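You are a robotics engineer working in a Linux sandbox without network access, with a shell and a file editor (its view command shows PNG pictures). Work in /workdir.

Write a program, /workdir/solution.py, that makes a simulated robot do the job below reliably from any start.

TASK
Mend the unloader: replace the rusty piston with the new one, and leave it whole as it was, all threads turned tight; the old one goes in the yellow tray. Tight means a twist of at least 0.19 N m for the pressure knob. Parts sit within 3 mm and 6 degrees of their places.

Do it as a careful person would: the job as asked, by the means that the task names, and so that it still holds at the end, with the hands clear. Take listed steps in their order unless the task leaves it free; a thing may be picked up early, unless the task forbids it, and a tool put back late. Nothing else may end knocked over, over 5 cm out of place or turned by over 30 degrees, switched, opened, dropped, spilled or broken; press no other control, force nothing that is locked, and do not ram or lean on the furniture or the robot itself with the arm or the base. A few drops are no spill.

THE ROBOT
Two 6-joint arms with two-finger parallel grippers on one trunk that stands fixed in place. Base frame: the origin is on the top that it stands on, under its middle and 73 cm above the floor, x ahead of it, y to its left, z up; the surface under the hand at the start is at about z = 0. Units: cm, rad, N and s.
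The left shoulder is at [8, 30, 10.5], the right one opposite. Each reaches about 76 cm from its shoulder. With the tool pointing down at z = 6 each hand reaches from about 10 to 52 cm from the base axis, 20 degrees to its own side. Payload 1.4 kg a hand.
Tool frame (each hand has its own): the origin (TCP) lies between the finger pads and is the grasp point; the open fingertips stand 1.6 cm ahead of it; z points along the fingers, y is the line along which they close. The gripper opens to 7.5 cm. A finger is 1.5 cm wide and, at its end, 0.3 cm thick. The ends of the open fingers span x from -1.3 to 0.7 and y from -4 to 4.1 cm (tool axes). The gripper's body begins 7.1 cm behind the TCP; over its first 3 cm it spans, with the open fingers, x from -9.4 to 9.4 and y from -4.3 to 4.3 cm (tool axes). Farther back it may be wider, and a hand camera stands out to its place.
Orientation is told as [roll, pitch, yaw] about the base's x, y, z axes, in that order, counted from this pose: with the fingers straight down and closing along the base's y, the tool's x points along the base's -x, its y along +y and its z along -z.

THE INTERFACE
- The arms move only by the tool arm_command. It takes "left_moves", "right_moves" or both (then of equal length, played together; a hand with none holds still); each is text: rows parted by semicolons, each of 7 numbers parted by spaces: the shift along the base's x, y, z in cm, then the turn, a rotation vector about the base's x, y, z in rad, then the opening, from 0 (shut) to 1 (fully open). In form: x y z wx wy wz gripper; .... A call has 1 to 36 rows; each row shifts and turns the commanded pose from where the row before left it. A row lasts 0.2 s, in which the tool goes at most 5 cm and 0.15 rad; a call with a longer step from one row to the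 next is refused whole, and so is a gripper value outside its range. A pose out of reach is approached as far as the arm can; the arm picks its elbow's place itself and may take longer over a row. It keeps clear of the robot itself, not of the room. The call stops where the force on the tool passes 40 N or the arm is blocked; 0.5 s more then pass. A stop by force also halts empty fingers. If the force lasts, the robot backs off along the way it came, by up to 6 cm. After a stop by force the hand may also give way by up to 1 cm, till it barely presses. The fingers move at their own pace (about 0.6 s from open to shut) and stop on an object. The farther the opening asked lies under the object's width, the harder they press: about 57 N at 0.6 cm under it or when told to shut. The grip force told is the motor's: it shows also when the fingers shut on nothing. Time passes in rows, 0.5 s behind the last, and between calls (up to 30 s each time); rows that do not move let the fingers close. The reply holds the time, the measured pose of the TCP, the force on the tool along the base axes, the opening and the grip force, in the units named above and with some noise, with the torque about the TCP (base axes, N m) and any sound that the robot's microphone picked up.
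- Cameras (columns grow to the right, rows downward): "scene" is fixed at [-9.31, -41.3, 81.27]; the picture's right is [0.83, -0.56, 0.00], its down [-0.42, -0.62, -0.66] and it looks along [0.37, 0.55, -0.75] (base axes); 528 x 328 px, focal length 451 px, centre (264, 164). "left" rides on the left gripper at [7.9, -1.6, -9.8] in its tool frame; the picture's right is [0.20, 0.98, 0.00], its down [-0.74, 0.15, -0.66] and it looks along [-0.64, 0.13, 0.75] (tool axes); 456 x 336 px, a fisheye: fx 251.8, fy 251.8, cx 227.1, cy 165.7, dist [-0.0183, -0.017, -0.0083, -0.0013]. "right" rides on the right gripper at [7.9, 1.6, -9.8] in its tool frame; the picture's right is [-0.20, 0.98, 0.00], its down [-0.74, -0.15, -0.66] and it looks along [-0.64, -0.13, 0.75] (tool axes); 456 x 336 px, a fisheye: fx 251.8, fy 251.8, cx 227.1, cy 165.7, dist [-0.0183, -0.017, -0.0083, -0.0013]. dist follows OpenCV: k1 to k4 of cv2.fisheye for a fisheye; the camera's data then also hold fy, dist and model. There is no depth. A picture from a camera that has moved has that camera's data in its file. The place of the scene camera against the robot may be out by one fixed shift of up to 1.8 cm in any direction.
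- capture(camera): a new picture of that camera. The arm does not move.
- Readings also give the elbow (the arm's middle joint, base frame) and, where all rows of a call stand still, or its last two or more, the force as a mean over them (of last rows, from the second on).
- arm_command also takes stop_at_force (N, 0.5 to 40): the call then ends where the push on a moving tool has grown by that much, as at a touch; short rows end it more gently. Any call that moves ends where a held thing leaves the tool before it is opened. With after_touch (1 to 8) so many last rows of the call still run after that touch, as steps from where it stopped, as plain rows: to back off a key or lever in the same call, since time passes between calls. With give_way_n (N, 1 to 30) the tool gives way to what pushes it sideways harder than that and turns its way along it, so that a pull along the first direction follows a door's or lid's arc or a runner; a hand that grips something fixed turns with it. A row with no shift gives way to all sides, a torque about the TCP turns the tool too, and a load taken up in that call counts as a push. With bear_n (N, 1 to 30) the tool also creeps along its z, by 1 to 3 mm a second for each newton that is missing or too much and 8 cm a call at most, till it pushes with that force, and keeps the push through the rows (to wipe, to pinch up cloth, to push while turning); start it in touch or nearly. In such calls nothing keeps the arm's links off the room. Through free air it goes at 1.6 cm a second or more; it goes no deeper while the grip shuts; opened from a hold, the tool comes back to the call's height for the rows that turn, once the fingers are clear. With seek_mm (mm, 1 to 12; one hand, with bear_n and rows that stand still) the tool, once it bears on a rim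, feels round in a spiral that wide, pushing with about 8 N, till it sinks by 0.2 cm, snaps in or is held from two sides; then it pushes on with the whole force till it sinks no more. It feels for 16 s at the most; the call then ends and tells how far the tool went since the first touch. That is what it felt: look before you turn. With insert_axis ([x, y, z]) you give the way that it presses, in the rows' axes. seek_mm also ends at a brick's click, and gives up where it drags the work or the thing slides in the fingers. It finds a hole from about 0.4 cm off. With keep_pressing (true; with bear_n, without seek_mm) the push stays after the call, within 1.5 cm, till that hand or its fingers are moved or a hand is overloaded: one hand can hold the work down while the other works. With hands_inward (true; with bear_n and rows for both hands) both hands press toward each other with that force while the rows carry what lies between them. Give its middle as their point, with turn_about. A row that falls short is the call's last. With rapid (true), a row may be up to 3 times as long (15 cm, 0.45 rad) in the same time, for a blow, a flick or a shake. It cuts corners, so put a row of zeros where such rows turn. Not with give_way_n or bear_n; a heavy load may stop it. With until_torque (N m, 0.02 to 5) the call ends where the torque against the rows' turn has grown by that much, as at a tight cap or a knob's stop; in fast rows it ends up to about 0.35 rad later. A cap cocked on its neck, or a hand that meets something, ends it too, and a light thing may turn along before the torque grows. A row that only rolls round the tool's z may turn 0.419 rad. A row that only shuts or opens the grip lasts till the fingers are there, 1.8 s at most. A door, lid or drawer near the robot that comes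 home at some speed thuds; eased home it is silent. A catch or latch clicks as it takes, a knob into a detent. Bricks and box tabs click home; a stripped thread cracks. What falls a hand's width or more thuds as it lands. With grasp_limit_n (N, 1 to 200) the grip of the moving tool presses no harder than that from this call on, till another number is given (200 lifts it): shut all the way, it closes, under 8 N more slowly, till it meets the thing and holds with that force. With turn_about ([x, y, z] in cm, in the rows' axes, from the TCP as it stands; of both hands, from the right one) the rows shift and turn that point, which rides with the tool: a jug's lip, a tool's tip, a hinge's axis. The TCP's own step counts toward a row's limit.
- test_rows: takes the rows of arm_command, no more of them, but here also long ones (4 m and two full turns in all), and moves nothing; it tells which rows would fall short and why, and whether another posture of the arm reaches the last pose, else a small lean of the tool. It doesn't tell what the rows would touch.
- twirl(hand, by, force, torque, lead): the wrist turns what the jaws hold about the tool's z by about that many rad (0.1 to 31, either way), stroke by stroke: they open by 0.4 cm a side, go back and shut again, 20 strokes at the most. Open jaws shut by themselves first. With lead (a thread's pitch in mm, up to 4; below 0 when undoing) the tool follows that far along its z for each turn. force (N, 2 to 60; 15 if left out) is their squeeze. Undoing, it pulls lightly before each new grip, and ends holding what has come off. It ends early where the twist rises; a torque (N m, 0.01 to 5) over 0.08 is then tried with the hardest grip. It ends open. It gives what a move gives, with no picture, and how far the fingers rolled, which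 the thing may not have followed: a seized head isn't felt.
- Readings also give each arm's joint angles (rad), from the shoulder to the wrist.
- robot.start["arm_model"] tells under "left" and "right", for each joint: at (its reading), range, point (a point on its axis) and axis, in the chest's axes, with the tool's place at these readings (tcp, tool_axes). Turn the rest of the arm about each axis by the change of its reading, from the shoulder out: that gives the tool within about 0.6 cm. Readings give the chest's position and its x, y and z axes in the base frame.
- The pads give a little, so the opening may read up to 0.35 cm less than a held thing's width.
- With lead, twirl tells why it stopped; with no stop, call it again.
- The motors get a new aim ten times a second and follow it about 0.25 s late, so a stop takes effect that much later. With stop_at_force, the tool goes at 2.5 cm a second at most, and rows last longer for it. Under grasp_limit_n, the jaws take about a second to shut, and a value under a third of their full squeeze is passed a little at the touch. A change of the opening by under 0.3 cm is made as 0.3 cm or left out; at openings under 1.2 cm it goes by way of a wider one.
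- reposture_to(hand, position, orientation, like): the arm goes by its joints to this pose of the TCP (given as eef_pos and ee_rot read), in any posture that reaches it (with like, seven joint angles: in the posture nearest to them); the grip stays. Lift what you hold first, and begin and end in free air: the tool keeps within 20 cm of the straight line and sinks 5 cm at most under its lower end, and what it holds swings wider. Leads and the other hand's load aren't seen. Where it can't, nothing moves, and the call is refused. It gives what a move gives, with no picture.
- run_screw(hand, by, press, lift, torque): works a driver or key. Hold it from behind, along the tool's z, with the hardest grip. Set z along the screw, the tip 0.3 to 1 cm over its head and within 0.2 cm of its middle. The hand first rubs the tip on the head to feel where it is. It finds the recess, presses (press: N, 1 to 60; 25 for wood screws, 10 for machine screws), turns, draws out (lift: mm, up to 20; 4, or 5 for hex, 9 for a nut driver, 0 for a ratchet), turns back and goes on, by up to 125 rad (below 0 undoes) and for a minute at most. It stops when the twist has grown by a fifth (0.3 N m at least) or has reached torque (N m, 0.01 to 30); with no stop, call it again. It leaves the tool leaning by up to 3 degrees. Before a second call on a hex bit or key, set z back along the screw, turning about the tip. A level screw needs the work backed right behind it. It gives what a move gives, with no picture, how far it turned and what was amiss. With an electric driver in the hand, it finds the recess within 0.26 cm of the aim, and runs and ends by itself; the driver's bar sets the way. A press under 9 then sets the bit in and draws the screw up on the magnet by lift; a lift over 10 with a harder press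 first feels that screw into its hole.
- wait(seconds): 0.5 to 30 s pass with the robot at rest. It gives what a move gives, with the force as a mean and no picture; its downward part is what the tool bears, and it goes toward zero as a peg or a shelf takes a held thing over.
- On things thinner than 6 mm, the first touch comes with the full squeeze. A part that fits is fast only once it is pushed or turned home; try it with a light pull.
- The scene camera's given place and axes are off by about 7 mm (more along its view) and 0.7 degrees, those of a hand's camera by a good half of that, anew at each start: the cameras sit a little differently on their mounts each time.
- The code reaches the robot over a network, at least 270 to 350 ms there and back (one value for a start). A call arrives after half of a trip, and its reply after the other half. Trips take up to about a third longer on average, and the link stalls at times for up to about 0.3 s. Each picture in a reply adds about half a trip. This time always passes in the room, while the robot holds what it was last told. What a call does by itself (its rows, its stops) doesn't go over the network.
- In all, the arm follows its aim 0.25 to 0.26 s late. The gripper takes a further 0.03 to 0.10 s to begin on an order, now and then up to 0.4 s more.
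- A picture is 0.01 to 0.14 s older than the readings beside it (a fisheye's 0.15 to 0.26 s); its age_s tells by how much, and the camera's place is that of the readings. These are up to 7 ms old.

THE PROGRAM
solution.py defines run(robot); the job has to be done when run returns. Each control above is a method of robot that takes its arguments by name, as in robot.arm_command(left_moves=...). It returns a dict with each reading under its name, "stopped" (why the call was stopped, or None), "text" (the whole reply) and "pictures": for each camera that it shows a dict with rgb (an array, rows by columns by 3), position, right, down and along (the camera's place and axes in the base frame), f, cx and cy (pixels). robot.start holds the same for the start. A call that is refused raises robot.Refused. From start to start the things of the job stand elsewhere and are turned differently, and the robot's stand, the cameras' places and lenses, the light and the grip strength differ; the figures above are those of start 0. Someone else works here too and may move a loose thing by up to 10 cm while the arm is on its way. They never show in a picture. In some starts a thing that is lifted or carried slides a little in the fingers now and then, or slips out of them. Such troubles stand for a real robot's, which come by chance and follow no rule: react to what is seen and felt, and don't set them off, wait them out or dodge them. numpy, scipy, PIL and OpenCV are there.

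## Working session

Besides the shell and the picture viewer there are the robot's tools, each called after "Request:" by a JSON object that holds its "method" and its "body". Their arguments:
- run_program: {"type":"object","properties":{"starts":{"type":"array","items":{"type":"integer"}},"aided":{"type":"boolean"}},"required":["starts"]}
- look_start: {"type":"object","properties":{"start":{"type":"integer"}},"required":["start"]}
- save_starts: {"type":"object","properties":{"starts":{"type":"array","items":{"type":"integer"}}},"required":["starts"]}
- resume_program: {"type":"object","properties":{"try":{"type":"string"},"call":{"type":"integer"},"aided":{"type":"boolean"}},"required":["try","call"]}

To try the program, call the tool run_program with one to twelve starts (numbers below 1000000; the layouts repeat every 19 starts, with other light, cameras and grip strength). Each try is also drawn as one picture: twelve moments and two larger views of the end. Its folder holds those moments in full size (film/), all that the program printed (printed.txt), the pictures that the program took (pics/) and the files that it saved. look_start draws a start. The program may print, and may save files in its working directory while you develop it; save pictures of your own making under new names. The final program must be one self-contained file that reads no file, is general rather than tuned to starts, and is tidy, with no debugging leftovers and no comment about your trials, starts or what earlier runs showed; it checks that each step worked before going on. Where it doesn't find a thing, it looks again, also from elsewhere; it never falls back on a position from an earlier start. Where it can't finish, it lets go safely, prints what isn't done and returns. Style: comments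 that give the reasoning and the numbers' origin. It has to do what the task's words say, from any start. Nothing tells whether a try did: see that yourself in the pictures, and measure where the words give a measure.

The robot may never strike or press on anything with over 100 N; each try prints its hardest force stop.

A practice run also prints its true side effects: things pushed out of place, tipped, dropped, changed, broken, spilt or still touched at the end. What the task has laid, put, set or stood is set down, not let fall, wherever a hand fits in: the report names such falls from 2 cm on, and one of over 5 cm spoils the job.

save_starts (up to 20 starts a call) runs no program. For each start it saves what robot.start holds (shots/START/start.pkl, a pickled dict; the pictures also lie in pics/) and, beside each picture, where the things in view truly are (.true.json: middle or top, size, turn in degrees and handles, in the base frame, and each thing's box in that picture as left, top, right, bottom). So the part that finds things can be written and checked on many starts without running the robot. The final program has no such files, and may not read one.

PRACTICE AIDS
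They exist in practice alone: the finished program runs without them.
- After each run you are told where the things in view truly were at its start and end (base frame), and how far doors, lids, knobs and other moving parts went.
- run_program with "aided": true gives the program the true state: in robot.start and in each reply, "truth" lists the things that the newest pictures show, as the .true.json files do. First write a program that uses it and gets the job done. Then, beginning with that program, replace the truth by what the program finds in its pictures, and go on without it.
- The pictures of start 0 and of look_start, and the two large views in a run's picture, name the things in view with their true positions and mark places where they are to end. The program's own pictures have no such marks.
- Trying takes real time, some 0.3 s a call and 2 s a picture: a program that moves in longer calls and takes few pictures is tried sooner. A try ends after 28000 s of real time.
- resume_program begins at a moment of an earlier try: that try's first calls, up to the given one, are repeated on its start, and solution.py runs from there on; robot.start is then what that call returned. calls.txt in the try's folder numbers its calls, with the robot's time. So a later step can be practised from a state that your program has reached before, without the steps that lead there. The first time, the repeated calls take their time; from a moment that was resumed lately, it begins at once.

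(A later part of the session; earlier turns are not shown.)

Request:
{"method": "run_program", "body": {"starts": [400,401,402,403,404,405,406,407,408,409,410,411]}}

```text
start 400: the program ran to its end; ended at 587 s after 383 calls; force stops 0; side effects: none; picture: runs/054_start400/film.png
truly, at the start (base frame, cm): new piston middle [26.3, -2.5, 2.2], turned 46.0 degrees; pressure knob middle [34.5, 2.0, 7.4], turned -90.0 degrees; scrap top [34.5, -13.8, 0.4], turned -59.0 degrees; red spray tip middle [37.9, 31.5, 2.1], turned -90.0 degrees; green spray tip middle [42.3, 31.5, 2.1], turned -90.0 degrees; nozzle cone middle [35.5, -28.0, 3.4], turned -90.0 degrees; black spray tip middle [33.5, 31.5, 2.1], turned -90.0 degrees; rotor middle [38.5, -36.0, 1.9], turned -90.0 degrees; white spray tip middle [29.1, 31.5, 2.1], turned -90.0 degrees; gauze filter middle [29.5, -36.0, 1.3], turned -90.0 degrees; yellow spray tip middle [24.7, 31.5, 2.1], turned -90.0 degrees; yellow tray middle [34.5, -13.8, 1.1], turned -59.0 degrees; nozzle inlet body middle [35.5, -47.0, 2.2], turned -90.0 degrees; hour meter middle [23.5, 39.0, 1.3], turned -102.0 degrees; control panel middle [37.0, 51.5, 2.3], turned -90.0 degrees; pressure gauge middle [23.3, 47.0, 1.4], turned -65.0 degrees
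truly, at the end (base frame, cm): pressure knob middle [34.5, 2.0, 7.4], turned 96.0 degrees; rusty piston middle [33.7, -12.0, 2.6], turned 52.0 degrees; scrap top [34.5, -13.8, 0.4], turned -59.0 degrees; yellow spray tip middle [24.7, 31.5, 2.1], turned -90.0 degrees; white spray tip middle [29.1, 31.5, 2.1], turned -90.0 degrees; hour meter middle [23.5, 39.0, 1.3], turned -102.0 degrees; gauze filter middle [29.5, -36.0, 1.3], turned -90.0 degrees; black spray tip middle [33.5, 31.5, 2.1], turned -90.0 degrees; nozzle cone middle [35.5, -28.0, 3.4], turned -90.0 degrees; pressure gauge middle [23.3, 47.0, 1.4], turned -65.0 degrees; red spray tip middle [37.9, 31.5, 2.1], turned -90.0 degrees; rotor middle [38.5, -36.0, 1.9], turned -90.0 degrees; green spray tip middle [42.3, 31.5, 2.1], turned -90.0 degrees; nozzle inlet body middle [35.5, -47.0, 2.2], turned -90.0 degrees; soap knob middle [23.8, 53.9, 0.9], turned -130.0 degrees; control panel middle [37.0, 51.5, 2.3], turned -90.0 degrees
The knob holds 0.75 N m after 3.99 turns.
Done: the new piston is in the valve and the rusty one in the tray.

start 401: the program ran to its end; ended at 553 s after 346 calls; force stops 0; side effects: none; picture: runs/054_start401/film.png
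truly, at the start (base frame, cm): new piston middle [19.6, 20.4, 2.2], turned 55.0 degrees; pressure knob middle [34.5, 7.0, 7.4], turned -90.0 degrees; scrap top [24.4, -5.8, 0.4], turned -85.0 degrees; rotor middle [38.5, -31.0, 1.9], turned -90.0 degrees; red spray tip middle [37.9, 36.5, 2.1], turned -90.0 degrees; green spray tip middle [42.3, 36.5, 2.1], turned -90.0 degrees; nozzle cone middle [35.5, -23.0, 3.4], turned -90.0 degrees; black spray tip middle [33.5, 36.5, 2.1], turned -90.0 degrees; gauze filter middle [29.5, -31.0, 1.3], turned -90.0 degrees; white spray tip middle [29.1, 36.5, 2.1], turned -90.0 degrees; nozzle inlet body middle [35.5, -42.0, 2.2], turned -90.0 degrees; yellow spray tip middle [24.7, 36.5, 2.1], turned -90.0 degrees; hour meter middle [23.5, 44.0, 1.3], turned -102.0 degrees; leaflet middle [62.9, -42.0, 13.3], turned -90.0 degrees; control panel middle [37.0, 56.5, 2.3], turned -90.0 degrees; leaflet middle [57.5, 6.8, 13.3], turned -86.0 degrees
truly, at the end (base frame, cm): pressure knob middle [34.5, 7.0, 7.4], turned 49.0 degrees; rusty piston middle [24.7, -5.9, 2.6], turned -174.0 degrees; scrap top [24.4, -5.8, 0.4], turned -85.0 degrees; yellow spray tip middle [24.7, 36.5, 2.1], turned -90.0 degrees; white spray tip middle [29.1, 36.5, 2.1], turned -90.0 degrees; gauze filter middle [29.5, -31.0, 1.3], turned -90.0 degrees; hour meter middle [23.5, 44.0, 1.3], turned -102.0 degrees; black spray tip middle [33.5, 36.5, 2.1], turned -90.0 degrees; nozzle cone middle [35.5, -23.0, 3.4], turned -90.0 degrees; red spray tip middle [37.9, 36.5, 2.1], turned -90.0 degrees; nozzle inlet body middle [35.5, -42.0, 2.2], turned -90.0 degrees; rotor middle [38.5, -31.0, 1.9], turned -90.0 degrees; pressure gauge middle [23.3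, 52.0, 1.4], turned -65.0 degrees; green spray tip middle [42.3, 36.5, 2.1], turned -90.0 degrees; soap knob middle [23.8, 58.9, 0.9], turned -130.0 degrees; control panel middle [37.0, 56.5, 2.3], turned -90.0 degrees
The knob holds 0.74 N m after 4.00 turns.
Done: the new piston is in the valve and the rusty one in the tray.

start 402: the program ran to its end; ended at 588 s after 361 calls; force stops 0; side effects: none; picture: runs/054_start402/film.png
truly, at the start (base frame, cm): new piston middle [29.6, -9.5, 2.2], turned 134.0 degrees; pressure knob middle [34.5, 2.0, 7.4], turned -90.0 degrees; scrap top [19.3, 7.3, 0.4], turned 152.0 degrees; red spray tip middle [37.9, 31.5, 2.1], turned -90.0 degrees; green spray tip middle [42.3, 31.5, 2.1], turned -90.0 degrees; black spray tip middle [33.5, 31.5, 2.1], turned -90.0 degrees; nozzle cone middle [35.5, -28.0, 3.4], turned -90.0 degrees; rotor middle [38.5, -36.0, 1.9], turned -90.0 degrees; white spray tip middle [29.1, 31.5, 2.1], turned -90.0 degrees; gauze filter middle [29.5, -36.0, 1.3], turned -90.0 degrees; yellow spray tip middle [24.7, 31.5, 2.1], turned -90.0 degrees; hour meter middle [23.5, 39.0, 1.3], turned -102.0 degrees; nozzle inlet body middle [35.5, -47.0, 2.2], turned -90.0 degrees; control panel middle [37.0, 51.5, 2.3], turned -90.0 degrees; pressure gauge middle [23.3, 47.0, 1.4], turned -65.0 degrees; leaflet middle [52.3, 7.2, 13.3], turned -90.0 degrees
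truly, at the end (base frame, cm): pressure knob middle [34.5, 2.0, 7.4], turned 50.0 degrees; rusty piston middle [19.3, 7.4, 2.6], turned -3.0 degrees; scrap top [19.3, 7.3, 0.4], turned 152.0 degrees; yellow spray tip middle [24.7, 31.5, 2.1], turned -90.0 degrees; white spray tip middle [29.1, 31.5, 2.1], turned -90.0 degrees; hour meter middle [23.5, 39.0, 1.3], turned -102.0 degrees; gauze filter middle [29.5, -36.0, 1.3], turned -90.0 degrees; black spray tip middle [33.5, 31.5, 2.1], turned -90.0 degrees; nozzle cone middle [35.5, -28.0, 3.4], turned -90.0 degrees; pressure gauge middle [23.3, 47.0, 1.4], turned -65.0 degrees; red spray tip middle [37.9, 31.5, 2.1], turned -90.0 degrees; rotor middle [38.5, -36.0, 1.9], turned -90.0 degrees; green spray tip middle [42.3, 31.5, 2.1], turned -90.0 degrees; nozzle inlet body middle [35.5, -47.0, 2.2], turned -90.0 degrees; control panel middle [37.0, 51.5, 2.3], turned -90.0 degrees; yellow tray middle [19.3, 7.3, 1.1], turned 152.0 degrees
The knob holds 0.57 N m after 4.00 turns.
Done: the new piston is in the valve and the rusty one in the tray.

start 403: the program ran to its end; ended at 645 s after 388 calls; force stops 0; side effects: none; picture: runs/054_start403/film.png
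truly, at the start (base frame, cm): new piston middle [40.4, 13.9, 2.2], turned -53.0 degrees; pressure knob middle [34.5, -3.0, 7.4], turned -90.0 degrees; scrap top [22.7, -19.6, 0.4], turned -128.0 degrees; red spray tip middle [37.9, 26.5, 2.1], turned -90.0 degrees; green spray tip middle [42.3, 26.5, 2.1], turned -90.0 degrees; nozzle cone middle [35.5, -33.0, 3.4], turned -90.0 degrees; black spray tip middle [33.5, 26.5, 2.1], turned -90.0 degrees; white spray tip middle [29.1, 26.5, 2.1], turned -90.0 degrees; rotor middle [38.5, -41.0, 1.9], turned -90.0 degrees; yellow spray tip middle [24.7, 26.5, 2.1], turned -90.0 degrees; gauze filter middle [29.5, -41.0, 1.3], turned -90.0 degrees; control panel middle [37.0, 46.5, 2.3], turned -90.0 degrees; hour meter middle [23.5, 34.0, 1.3], turned -102.0 degrees; pressure gauge middle [23.3, 42.0, 1.4], turned -65.0 degrees; yellow tray middle [22.7, -19.6, 1.1], turned -128.0 degrees; nozzle inlet body middle [35.5, -52.0, 2.2], turned -90.0 degrees
truly, at the end (base frame, cm): new piston middle [34.5, -3.0, 5.2], turned -85.0 degrees; piston guide middle [34.5, -3.0, 5.9], turned -90.0 degrees; blue spring middle [34.6, -3.0, 8.1], turned -143.0 degrees; pressure knob middle [34.5, -3.0, 7.4], turned 123.0 degrees; rusty piston middle [22.9, -20.1, 2.6], turned -103.0 degrees; scrap top [22.7, -19.6, 0.4], turned -128.0 degrees; hour meter middle [23.5, 34.0, 1.3], turned -102.0 degrees; yellow spray tip middle [24.7, 26.5, 2.1], turned -90.0 degrees; white spray tip middle [29.1, 26.5, 2.1], turned -90.0 degrees; pressure gauge middle [23.3, 42.0, 1.4], turned -65.0 degrees; gauze filter middle [29.5, -41.0, 1.3], turned -90.0 degrees; nozzle cone middle [35.5, -33.0, 3.4], turned -90.0 degrees; black spray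 tip middle [33.5, 26.5, 2.1], turned -90.0 degrees; yellow tray middle [22.7, -19.6, 1.1], turned -128.0 degrees; soap knob middle [23.8, 48.9, 0.9], turned -130.0 degrees; red spray tip middle [37.9, 26.5, 2.1], turned -90.0 degrees
The knob holds 0.81 N m after 4.01 turns.
Done: the new piston is in the valve and the rusty one in the tray.

start 404: the program ran to its end; ended at 546 s after 350 calls; force stops 0; side effects: none; picture: runs/054_start404/film.png
truly, at the start (base frame, cm): new piston middle [23.0, 24.1, 2.2], turned -2.0 degrees; pressure knob middle [19.5, 12.0, 7.4], turned -90.0 degrees; scrap top [17.2, -4.7, 0.4], turned -97.0 degrees; green spray tip middle [27.3, 41.5, 2.1], turned -90.0 degrees; leaflet middle [47.9, -37.0, 13.3], turned -90.0 degrees; red spray tip middle [22.9, 41.5, 2.1], turned -90.0 degrees; rotor middle [23.5, -26.0, 1.9], turned -90.0 degrees; leaflet middle [38.5, 13.0, 13.3], turned -91.0 degrees; black spray tip middle [18.5, 41.5, 2.1], turned -90.0 degrees; nozzle cone middle [20.5, -18.0, 3.4], turned -90.0 degrees; white spray tip middle [14.1, 41.5, 2.1], turned -90.0 degrees; nozzle inlet body middle [20.5, -37.0, 2.2], turned -90.0 degrees; yellow tray middle [17.2, -4.7, 1.1], turned -97.0 degrees; hour meter middle [8.5, 49.0, 1.3], turned -102.0 degrees; control panel middle [22.0, 61.5, 2.3], turned -90.0 degrees; leaflet middle [47.9, 61.5, 13.3], turned -90.0 degrees
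truly, at the end (base frame, cm): pressure knob middle [19.5, 12.0, 7.4], turned 109.0 degrees; rusty piston middle [17.8, -4.9, 2.6], turned -58.0 degrees; scrap top [17.2, -4.7, 0.4], turned -97.0 degrees; nozzle inlet body middle [20.5, -37.0, 2.2], turned -90.0 degrees; black spray tip middle [18.5, 41.5, 2.1], turned -90.0 degrees; rotor middle [23.5, -26.0, 1.9], turned -90.0 degrees; white spray tip middle [14.1, 41.5, 2.1], turned -90.0 degrees; gauze filter middle [14.5, -26.0, 1.3], turned -90.0 degrees; nozzle cone middle [20.5, -18.0, 3.4], turned -90.0 degrees; hour meter middle [8.5, 49.0, 1.3], turned -102.0 degrees; leaflet middle [38.5, 13.0, 13.3], turned -91.0 degrees; leaflet middle [47.9, -37.0, 13.3], turned -90.0 degrees; pressure gauge middle [8.3, 57.0, 1.4], turned -65.0 degrees; control panel middle [22.0, 61.5, 2.3], turned -90.0 degrees; yellow tray middle [17.2, -4.7, 1.1], turned -97.0 degrees; soap knob middle [8.8, 63.9, 0.9], turned -130.0 degrees
The knob holds 0.81 N m after 3.99 turns.
Done: the new piston is in the valve and the rusty one in the tray.

start 405: the program ran to its end; ended at 564 s after 360 calls; force stops 0; side effects: none; picture: runs/054_start405/film.png
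truly, at the start (base frame, cm): new piston middle [19.8, 8.7, 2.2], turned 161.0 degrees; pressure knob middle [29.5, -3.0, 7.4], turned -90.0 degrees; scrap top [15.1, -5.1, 0.4], turned -130.0 degrees; green spray tip middle [37.3, 26.5, 2.1], turned -90.0 degrees; red spray tip middle [32.9, 26.5, 2.1], turned -90.0 degrees; nozzle cone middle [30.5, -33.0, 3.4], turned -90.0 degrees; black spray tip middle [28.5, 26.5, 2.1], turned -90.0 degrees; rotor middle [33.5, -41.0, 1.9], turned -90.0 degrees; white spray tip middle [24.1, 26.5, 2.1], turned -90.0 degrees; control panel middle [32.0, 46.5, 2.3], turned -90.0 degrees; gauze filter middle [24.5, -41.0, 1.3], turned -90.0 degrees; yellow spray tip middle [19.7, 26.5, 2.1], turned -90.0 degrees; hour meter middle [18.5, 34.0, 1.3], turned -102.0 degrees; leaflet middle [57.9, 46.5, 13.3], turned -90.0 degrees; nozzle inlet body middle [30.5, -52.0, 2.2], turned -90.0 degrees; pressure gauge middle [18.3, 42.0, 1.4], turned -65.0 degrees
truly, at the end (base frame, cm): new piston middle [29.5, -3.0, 5.2], turned 139.0 degrees; pressure knob middle [29.5, -3.0, 7.4], turned 76.0 degrees; rusty piston middle [15.1, -5.1, 2.6], turned -163.0 degrees; scrap top [15.1, -5.1, 0.4], turned -130.0 degrees; hour meter middle [18.5, 34.0, 1.3], turned -102.0 degrees; yellow spray tip middle [19.7, 26.5, 2.1], turned -90.0 degrees; white spray tip middle [24.1, 26.5, 2.1], turned -90.0 degrees; nozzle cone middle [30.5, -33.0, 3.4], turned -90.0 degrees; pressure gauge middle [18.3, 42.0, 1.4], turned -65.0 degrees; black spray tip middle [28.5, 26.5, 2.1], turned -90.0 degrees; gauze filter middle [24.5, -41.0, 1.3], turned -90.0 degrees; red spray tip middle [32.9, 26.5, 2.1], turned -90.0 degrees; rotor middle [33.5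, -41.0, 1.9], turned -90.0 degrees; soap knob middle [18.8, 48.9, 0.9], turned -130.0 degrees; control panel middle [32.0, 46.5, 2.3], turned -90.0 degrees; green spray tip middle [37.3, 26.5, 2.1], turned -90.0 degrees
The knob holds 0.55 N m after 4.02 turns.
Done: the new piston is in the valve and the rusty one in the tray.

start 406: the program ran to its end; ended at 581 s after 357 calls; force stops 0; side effects: none; picture: runs/054_start406/film.png
truly, at the start (base frame, cm): new piston middle [28.5, 26.9, 2.2], turned -143.0 degrees; pressure knob middle [29.5, 12.0, 7.4], turned -90.0 degrees; scrap top [38.0, 17.6, 0.4], turned 14.0 degrees; rotor middle [33.5, -26.0, 1.9], turned -90.0 degrees; green spray tip middle [37.3, 41.5, 2.1], turned -90.0 degrees; nozzle inlet body middle [30.5, -37.0, 2.2], turned -90.0 degrees; yellow tray middle [38.0, 17.6, 1.1], turned 14.0 degrees; red spray tip middle [32.9, 41.5, 2.1], turned -90.0 degrees; nozzle cone middle [30.5, -18.0, 3.4], turned -90.0 degrees; black spray tip middle [28.5, 41.5, 2.1], turned -90.0 degrees; gauze filter middle [24.5, -26.0, 1.3], turned -90.0 degrees; leaflet middle [57.9, -37.0, 13.3], turned -90.0 degrees; white spray tip middle [24.1, 41.5, 2.1], turned -90.0 degrees; leaflet middle [56.2, 14.5, 13.3], turned -90.0 degrees; yellow spray tip middle [19.7, 41.5, 2.1], turned -90.0 degrees; hour meter middle [18.5, 49.0, 1.3], turned -102.0 degrees
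truly, at the end (base frame, cm): pressure knob middle [29.5, 12.0, 7.4], turned 86.0 degrees; rusty piston middle [38.3, 17.5, 2.6], turned -65.0 degrees; scrap top [38.0, 17.6, 0.4], turned 14.0 degrees; yellow spray tip middle [19.7, 41.5, 2.1], turned -90.0 degrees; white spray tip middle [24.1, 41.5, 2.1], turned -90.0 degrees; gauze filter middle [24.5, -26.0, 1.3], turned -90.0 degrees; nozzle inlet body middle [30.5, -37.0, 2.2], turned -90.0 degrees; black spray tip middle [28.5, 41.5, 2.1], turned -90.0 degrees; red spray tip middle [32.9, 41.5, 2.1], turned -90.0 degrees; rotor middle [33.5, -26.0, 1.9], turned -90.0 degrees; hour meter middle [18.5, 49.0, 1.3], turned -102.0 degrees; nozzle cone middle [30.5, -18.0, 3.4], turned -90.0 degrees; green spray tip middle [37.3, 41.5, 2.1], turned -90.0 degrees; yellow tray middle [38.0, 17.6, 1.1], turned 14.0 degrees; pressure gauge middle [18.3, 57.0, 1.4], turned -65.0 degrees; control panel middle [32.0, 61.5, 2.3], turned -90.0 degrees
The knob holds 0.75 N m after 4.00 turns.
Done: the new piston is in the valve and the rusty one in the tray.

start 407: the program ran to its end; ended at 576 s after 362 calls; force stops 0; side effects: none; picture: runs/054_start407/film.png
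truly, at the start (base frame, cm): new piston middle [37.0, -9.5, 2.2], turned 72.0 degrees; pressure knob middle [29.5, -3.0, 7.4], turned -90.0 degrees; scrap top [20.1, -16.1, 0.4], turned -68.0 degrees; green spray tip middle [37.3, 26.5, 2.1], turned -90.0 degrees; red spray tip middle [32.9, 26.5, 2.1], turned -90.0 degrees; nozzle cone middle [30.5, -33.0, 3.4], turned -90.0 degrees; black spray tip middle [28.5, 26.5, 2.1], turned -90.0 degrees; rotor middle [33.5, -41.0, 1.9], turned -90.0 degrees; white spray tip middle [24.1, 26.5, 2.1], turned -90.0 degrees; control panel middle [32.0, 46.5, 2.3], turned -90.0 degrees; gauze filter middle [24.5, -41.0, 1.3], turned -90.0 degrees; yellow spray tip middle [19.7, 26.5, 2.1], turned -90.0 degrees; hour meter middle [18.5, 34.0, 1.3], turned -102.0 degrees; leaflet middle [57.9, 46.5, 13.3], turned -90.0 degrees; nozzle inlet body middle [30.5, -52.0, 2.2], turned -90.0 degrees; yellow tray middle [20.1, -16.1, 1.1], turned -68.0 degrees
truly, at the end (base frame, cm): new piston middle [29.5, -3.0, 5.2], turned 88.0 degrees; pressure knob middle [29.5, -3.0, 7.4], turned -127.0 degrees; rusty piston middle [19.8, -16.4, 2.6], turned -94.0 degrees; scrap top [20.1, -16.1, 0.4], turned -68.0 degrees; yellow spray tip middle [19.7, 26.5, 2.1], turned -90.0 degrees; white spray tip middle [24.1, 26.5, 2.1], turned -90.0 degrees; hour meter middle [18.5, 34.0, 1.3], turned -102.0 degrees; nozzle cone middle [30.5, -33.0, 3.4], turned -90.0 degrees; black spray tip middle [28.5, 26.5, 2.1], turned -90.0 degrees; gauze filter middle [24.5, -41.0, 1.3], turned -90.0 degrees; red spray tip middle [32.9, 26.5, 2.1], turned -90.0 degrees; rotor middle [33.5, -41.0, 1.9], turned -90.0 degrees; green spray tip middle [37.3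, 26.5, 2.1], turned -90.0 degrees; control panel middle [32.0, 46.5, 2.3], turned -90.0 degrees; yellow tray middle [20.1, -16.1, 1.1], turned -68.0 degrees; nozzle inlet body middle [30.5, -52.0, 2.2], turned -90.0 degrees
The knob holds 0.72 N m after 4.01 turns.
Done: the new piston is in the valve and the rusty one in the tray.

start 408: the program ran to its end; ended at 574 s after 347 calls; force stops 0; side effects: none; picture: runs/054_start408/film.png
truly, at the start (base frame, cm): new piston middle [30.1, 21.5, 2.2], turned -157.0 degrees; pressure knob middle [29.5, 7.0, 7.4], turned -90.0 degrees; scrap top [19.4, -1.7, 0.4], turned -155.0 degrees; rotor middle [33.5, -31.0, 1.9], turned -90.0 degrees; black spray tip middle [28.5, 36.5, 2.1], turned -90.0 degrees; red spray tip middle [32.9, 36.5, 2.1], turned -90.0 degrees; white spray tip middle [24.1, 36.5, 2.1], turned -90.0 degrees; green spray tip middle [37.3, 36.5, 2.1], turned -90.0 degrees; nozzle cone middle [30.5, -23.0, 3.4], turned -90.0 degrees; yellow spray tip middle [19.7, 36.5, 2.1], turned -90.0 degrees; nozzle inlet body middle [30.5, -42.0, 2.2], turned -90.0 degrees; gauze filter middle [24.5, -31.0, 1.3], turned -90.0 degrees; leaflet middle [57.9, -42.0, 13.3], turned -90.0 degrees; hour meter middle [18.5, 44.0, 1.3], turned -102.0 degrees; pressure gauge middle [18.3, 52.0, 1.4], turned -65.0 degrees; control panel middle [32.0, 56.5, 2.3], turned -90.0 degrees
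truly, at the end (base frame, cm): pressure knob middle [29.5, 7.0, 7.4], turned -164.0 degrees; rusty piston middle [19.3, -2.1, 2.6], turned -122.0 degrees; scrap top [19.4, -1.7, 0.4], turned -155.0 degrees; yellow spray tip middle [19.7, 36.5, 2.1], turned -90.0 degrees; white spray tip middle [24.1, 36.5, 2.1], turned -90.0 degrees; gauze filter middle [24.5, -31.0, 1.3], turned -90.0 degrees; black spray tip middle [28.5, 36.5, 2.1], turned -90.0 degrees; red spray tip middle [32.9, 36.5, 2.1], turned -90.0 degrees; hour meter middle [18.5, 44.0, 1.3], turned -102.0 degrees; nozzle cone middle [30.5, -23.0, 3.4], turned -90.0 degrees; nozzle inlet body middle [30.5, -42.0, 2.2], turned -90.0 degrees; rotor middle [33.5, -31.0, 1.9], turned -90.0 degrees; green spray tip middle [37.3, 36.5, 2.1], turned -90.0 degrees; pressure gauge middle [18.3, 52.0, 1.4], turned -65.0 degrees; control panel middle [32.0, 56.5, 2.3], turned -90.0 degrees; soap knob middle [18.8, 58.9, 0.9], turned -130.0 degrees
The knob holds 0.63 N m after 4.01 turns.
Done: the new piston is in the valve and the rusty one in the tray.

start 409: the program ran to its end; ended at 611 s after 393 calls; force stops 0; side effects: none; picture: runs/054_start409/film.png
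truly, at the start (base frame, cm): new piston middle [40.1, -10.4, 2.2], turned 129.0 degrees; pressure knob middle [34.5, 2.0, 7.4], turned -90.0 degrees; scrap top [20.7, 13.9, 0.4], turned 5.0 degrees; red spray tip middle [37.9, 31.5, 2.1], turned -90.0 degrees; green spray tip middle [42.3, 31.5, 2.1], turned -90.0 degrees; nozzle cone middle [35.5, -28.0, 3.4], turned -90.0 degrees; black spray tip middle [33.5, 31.5, 2.1], turned -90.0 degrees; rotor middle [38.5, -36.0, 1.9], turned -90.0 degrees; white spray tip middle [29.1, 31.5, 2.1], turned -90.0 degrees; gauze filter middle [29.5, -36.0, 1.3], turned -90.0 degrees; yellow spray tip middle [24.7, 31.5, 2.1], turned -90.0 degrees; nozzle inlet body middle [35.5, -47.0, 2.2], turned -90.0 degrees; hour meter middle [23.5, 39.0, 1.3], turned -102.0 degrees; control panel middle [37.0, 51.5, 2.3], turned -90.0 degrees; pressure gauge middle [23.3, 47.0, 1.4], turned -65.0 degrees; yellow tray middle [20.7, 13.9, 1.1], turned 5.0 degrees
truly, at the end (base frame, cm): pressure knob middle [34.5, 2.0, 7.4], turned 50.0 degrees; rusty piston middle [20.3, 14.2, 2.6], turned -67.0 degrees; scrap top [20.7, 13.9, 0.4], turned 5.0 degrees; yellow spray tip middle [24.7, 31.5, 2.1], turned -90.0 degrees; white spray tip middle [29.1, 31.5, 2.1], turned -90.0 degrees; gauze filter middle [29.5, -36.0, 1.3], turned -90.0 degrees; black spray tip middle [33.5, 31.5, 2.1], turned -90.0 degrees; nozzle cone middle [35.5, -28.0, 3.4], turned -90.0 degrees; red spray tip middle [37.9, 31.5, 2.1], turned -90.0 degrees; rotor middle [38.5, -36.0, 1.9], turned -90.0 degrees; nozzle inlet body middle [35.5, -47.0, 2.2], turned -90.0 degrees; yellow tray middle [20.7, 13.9, 1.1], turned 5.0 degrees; green spray tip middle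 [42.3, 31.5, 2.1], turned -90.0 degrees; control panel middle [37.0, 51.5, 2.3], turned -90.0 degrees; leaflet middle [62.9, -47.0, 13.3], turned -90.0 degrees
The knob holds 0.89 N m after 4.00 turns.
Done: the new piston is in the valve and the rusty one in the tray.

start 410: the program ran to its end; ended at 590 s after 349 calls; force stops 0; side effects: none; picture: runs/054_start410/film.png
truly, at the start (base frame, cm): new piston middle [10.4, 17.2, 2.2], turned -50.0 degrees; pressure knob middle [24.5, 12.0, 7.4], turned -90.0 degrees; scrap top [20.9, -4.9, 0.4], turned -92.0 degrees; leaflet middle [52.9, -37.0, 13.3], turned -90.0 degrees; rotor middle [28.5, -26.0, 1.9], turned -90.0 degrees; green spray tip middle [32.3, 41.5, 2.1], turned -90.0 degrees; red spray tip middle [27.9, 41.5, 2.1], turned -90.0 degrees; nozzle inlet body middle [25.5, -37.0, 2.2], turned -90.0 degrees; nozzle cone middle [25.5, -18.0, 3.4], turned -90.0 degrees; leaflet middle [48.7, 11.0, 13.3], turned -98.0 degrees; black spray tip middle [23.5, 41.5, 2.1], turned -90.0 degrees; gauze filter middle [19.5, -26.0, 1.3], turned -90.0 degrees; white spray tip middle [19.1, 41.5, 2.1], turned -90.0 degrees; yellow tray middle [20.9, -4.9, 1.1], turned -92.0 degrees; leaflet middle [52.9, 61.5, 13.3], turned -90.0 degrees; control panel middle [27.0, 61.5, 2.3], turned -90.0 degrees
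truly, at the end (base frame, cm): pressure knob middle [24.5, 12.0, 7.4], turned 90.0 degrees; rusty piston middle [21.0, -6.1, 2.6], turned -10.0 degrees; scrap top [20.9, -4.9, 0.4], turned -92.0 degrees; nozzle inlet body middle [25.5, -37.0, 2.2], turned -90.0 degrees; black spray tip middle [23.5, 41.5, 2.1], turned -90.0 degrees; white spray tip middle [19.1, 41.5, 2.1], turned -90.0 degrees; gauze filter middle [19.5, -26.0, 1.3], turned -90.0 degrees; red spray tip middle [27.9, 41.5, 2.1], turned -90.0 degrees; yellow spray tip middle [14.7, 41.5, 2.1], turned -90.0 degrees; rotor middle [28.5, -26.0, 1.9], turned -90.0 degrees; green spray tip middle [32.3, 41.5, 2.1], turned -90.0 degrees; nozzle cone middle [25.5, -18.0, 3.4], turned -90.0 degrees; hour meter middle [13.5, 49.0, 1.3], turned -102.0 degrees; pressure gauge middle [13.3, 57.0, 1.4], turned -65.0 degrees; control panel middle [27.0, 61.5, 2.3], turned -90.0 degrees; yellow tray middle [20.9, -4.9, 1.1], turned -92.0 degrees
The knob holds 0.84 N m after 4.00 turns.
Done: the new piston is in the valve and the rusty one in the tray.

start 411: the program ran to its end; ended at 588 s after 359 calls; force stops 0; side effects: none; picture: runs/054_start411/film.png
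truly, at the start (base frame, cm): new piston middle [29.2, 4.3, 2.2], turned 32.0 degrees; pressure knob middle [34.5, 2.0, 7.4], turned -90.0 degrees; scrap top [26.9, -11.2, 0.4], turned -87.0 degrees; red spray tip middle [37.9, 31.5, 2.1], turned -90.0 degrees; green spray tip middle [42.3, 31.5, 2.1], turned -90.0 degrees; nozzle cone middle [35.5, -28.0, 3.4], turned -90.0 degrees; black spray tip middle [33.5, 31.5, 2.1], turned -90.0 degrees; rotor middle [38.5, -36.0, 1.9], turned -90.0 degrees; white spray tip middle [29.1, 31.5, 2.1], turned -90.0 degrees; gauze filter middle [29.5, -36.0, 1.3], turned -90.0 degrees; yellow spray tip middle [24.7, 31.5, 2.1], turned -90.0 degrees; nozzle inlet body middle [35.5, -47.0, 2.2], turned -90.0 degrees; hour meter middle [23.5, 39.0, 1.3], turned -102.0 degrees; control panel middle [37.0, 51.5, 2.3], turned -90.0 degrees; yellow tray middle [26.9, -11.2, 1.1], turned -87.0 degrees; pressure gauge middle [23.3, 47.0, 1.4], turned -65.0 degrees
truly, at the end (base frame, cm): pressure knob middle [34.5, 2.0, 7.4], turned 32.0 degrees; rusty piston middle [27.0, -11.6, 2.6], turned -169.0 degrees; scrap top [27.0, -11.2, 0.4], turned -87.0 degrees; white spray tip middle [29.1, 31.5, 2.1], turned -90.0 degrees; gauze filter middle [29.5, -36.0, 1.3], turned -90.0 degrees; black spray tip middle [33.5, 31.5, 2.1], turned -90.0 degrees; nozzle cone middle [35.5, -28.0, 3.4], turned -90.0 degrees; red spray tip middle [37.9, 31.5, 2.1], turned -90.0 degrees; rotor middle [38.5, -36.0, 1.9], turned -90.0 degrees; nozzle inlet body middle [35.5, -47.0, 2.2], turned -90.0 degrees; green spray tip middle [42.3, 31.5, 2.1], turned -90.0 degrees; yellow tray middle [27.0, -11.2, 1.1], turned -87.0 degrees; control panel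 middle [37.0, 51.5, 2.3], turned -90.0 degrees; leaflet middle [62.9, -47.0, 13.3], turned -90.0 degrees
The knob holds 0.55 N m after 4.00 turns.
Done: the new piston is in the valve and the rusty one in the tray.
```

```bash
cd /workdir && cmp solution.py final_054.py && echo same && wc -l solution.py && python -c "import ast;ast.parse(open('solution.py').read());print('parses')" && grep -n "open(\|truth\|pickle\|imwrite\|np.save\|np.load" solution.py | head -20
```

```text
same
2124 solution.py
parses
```

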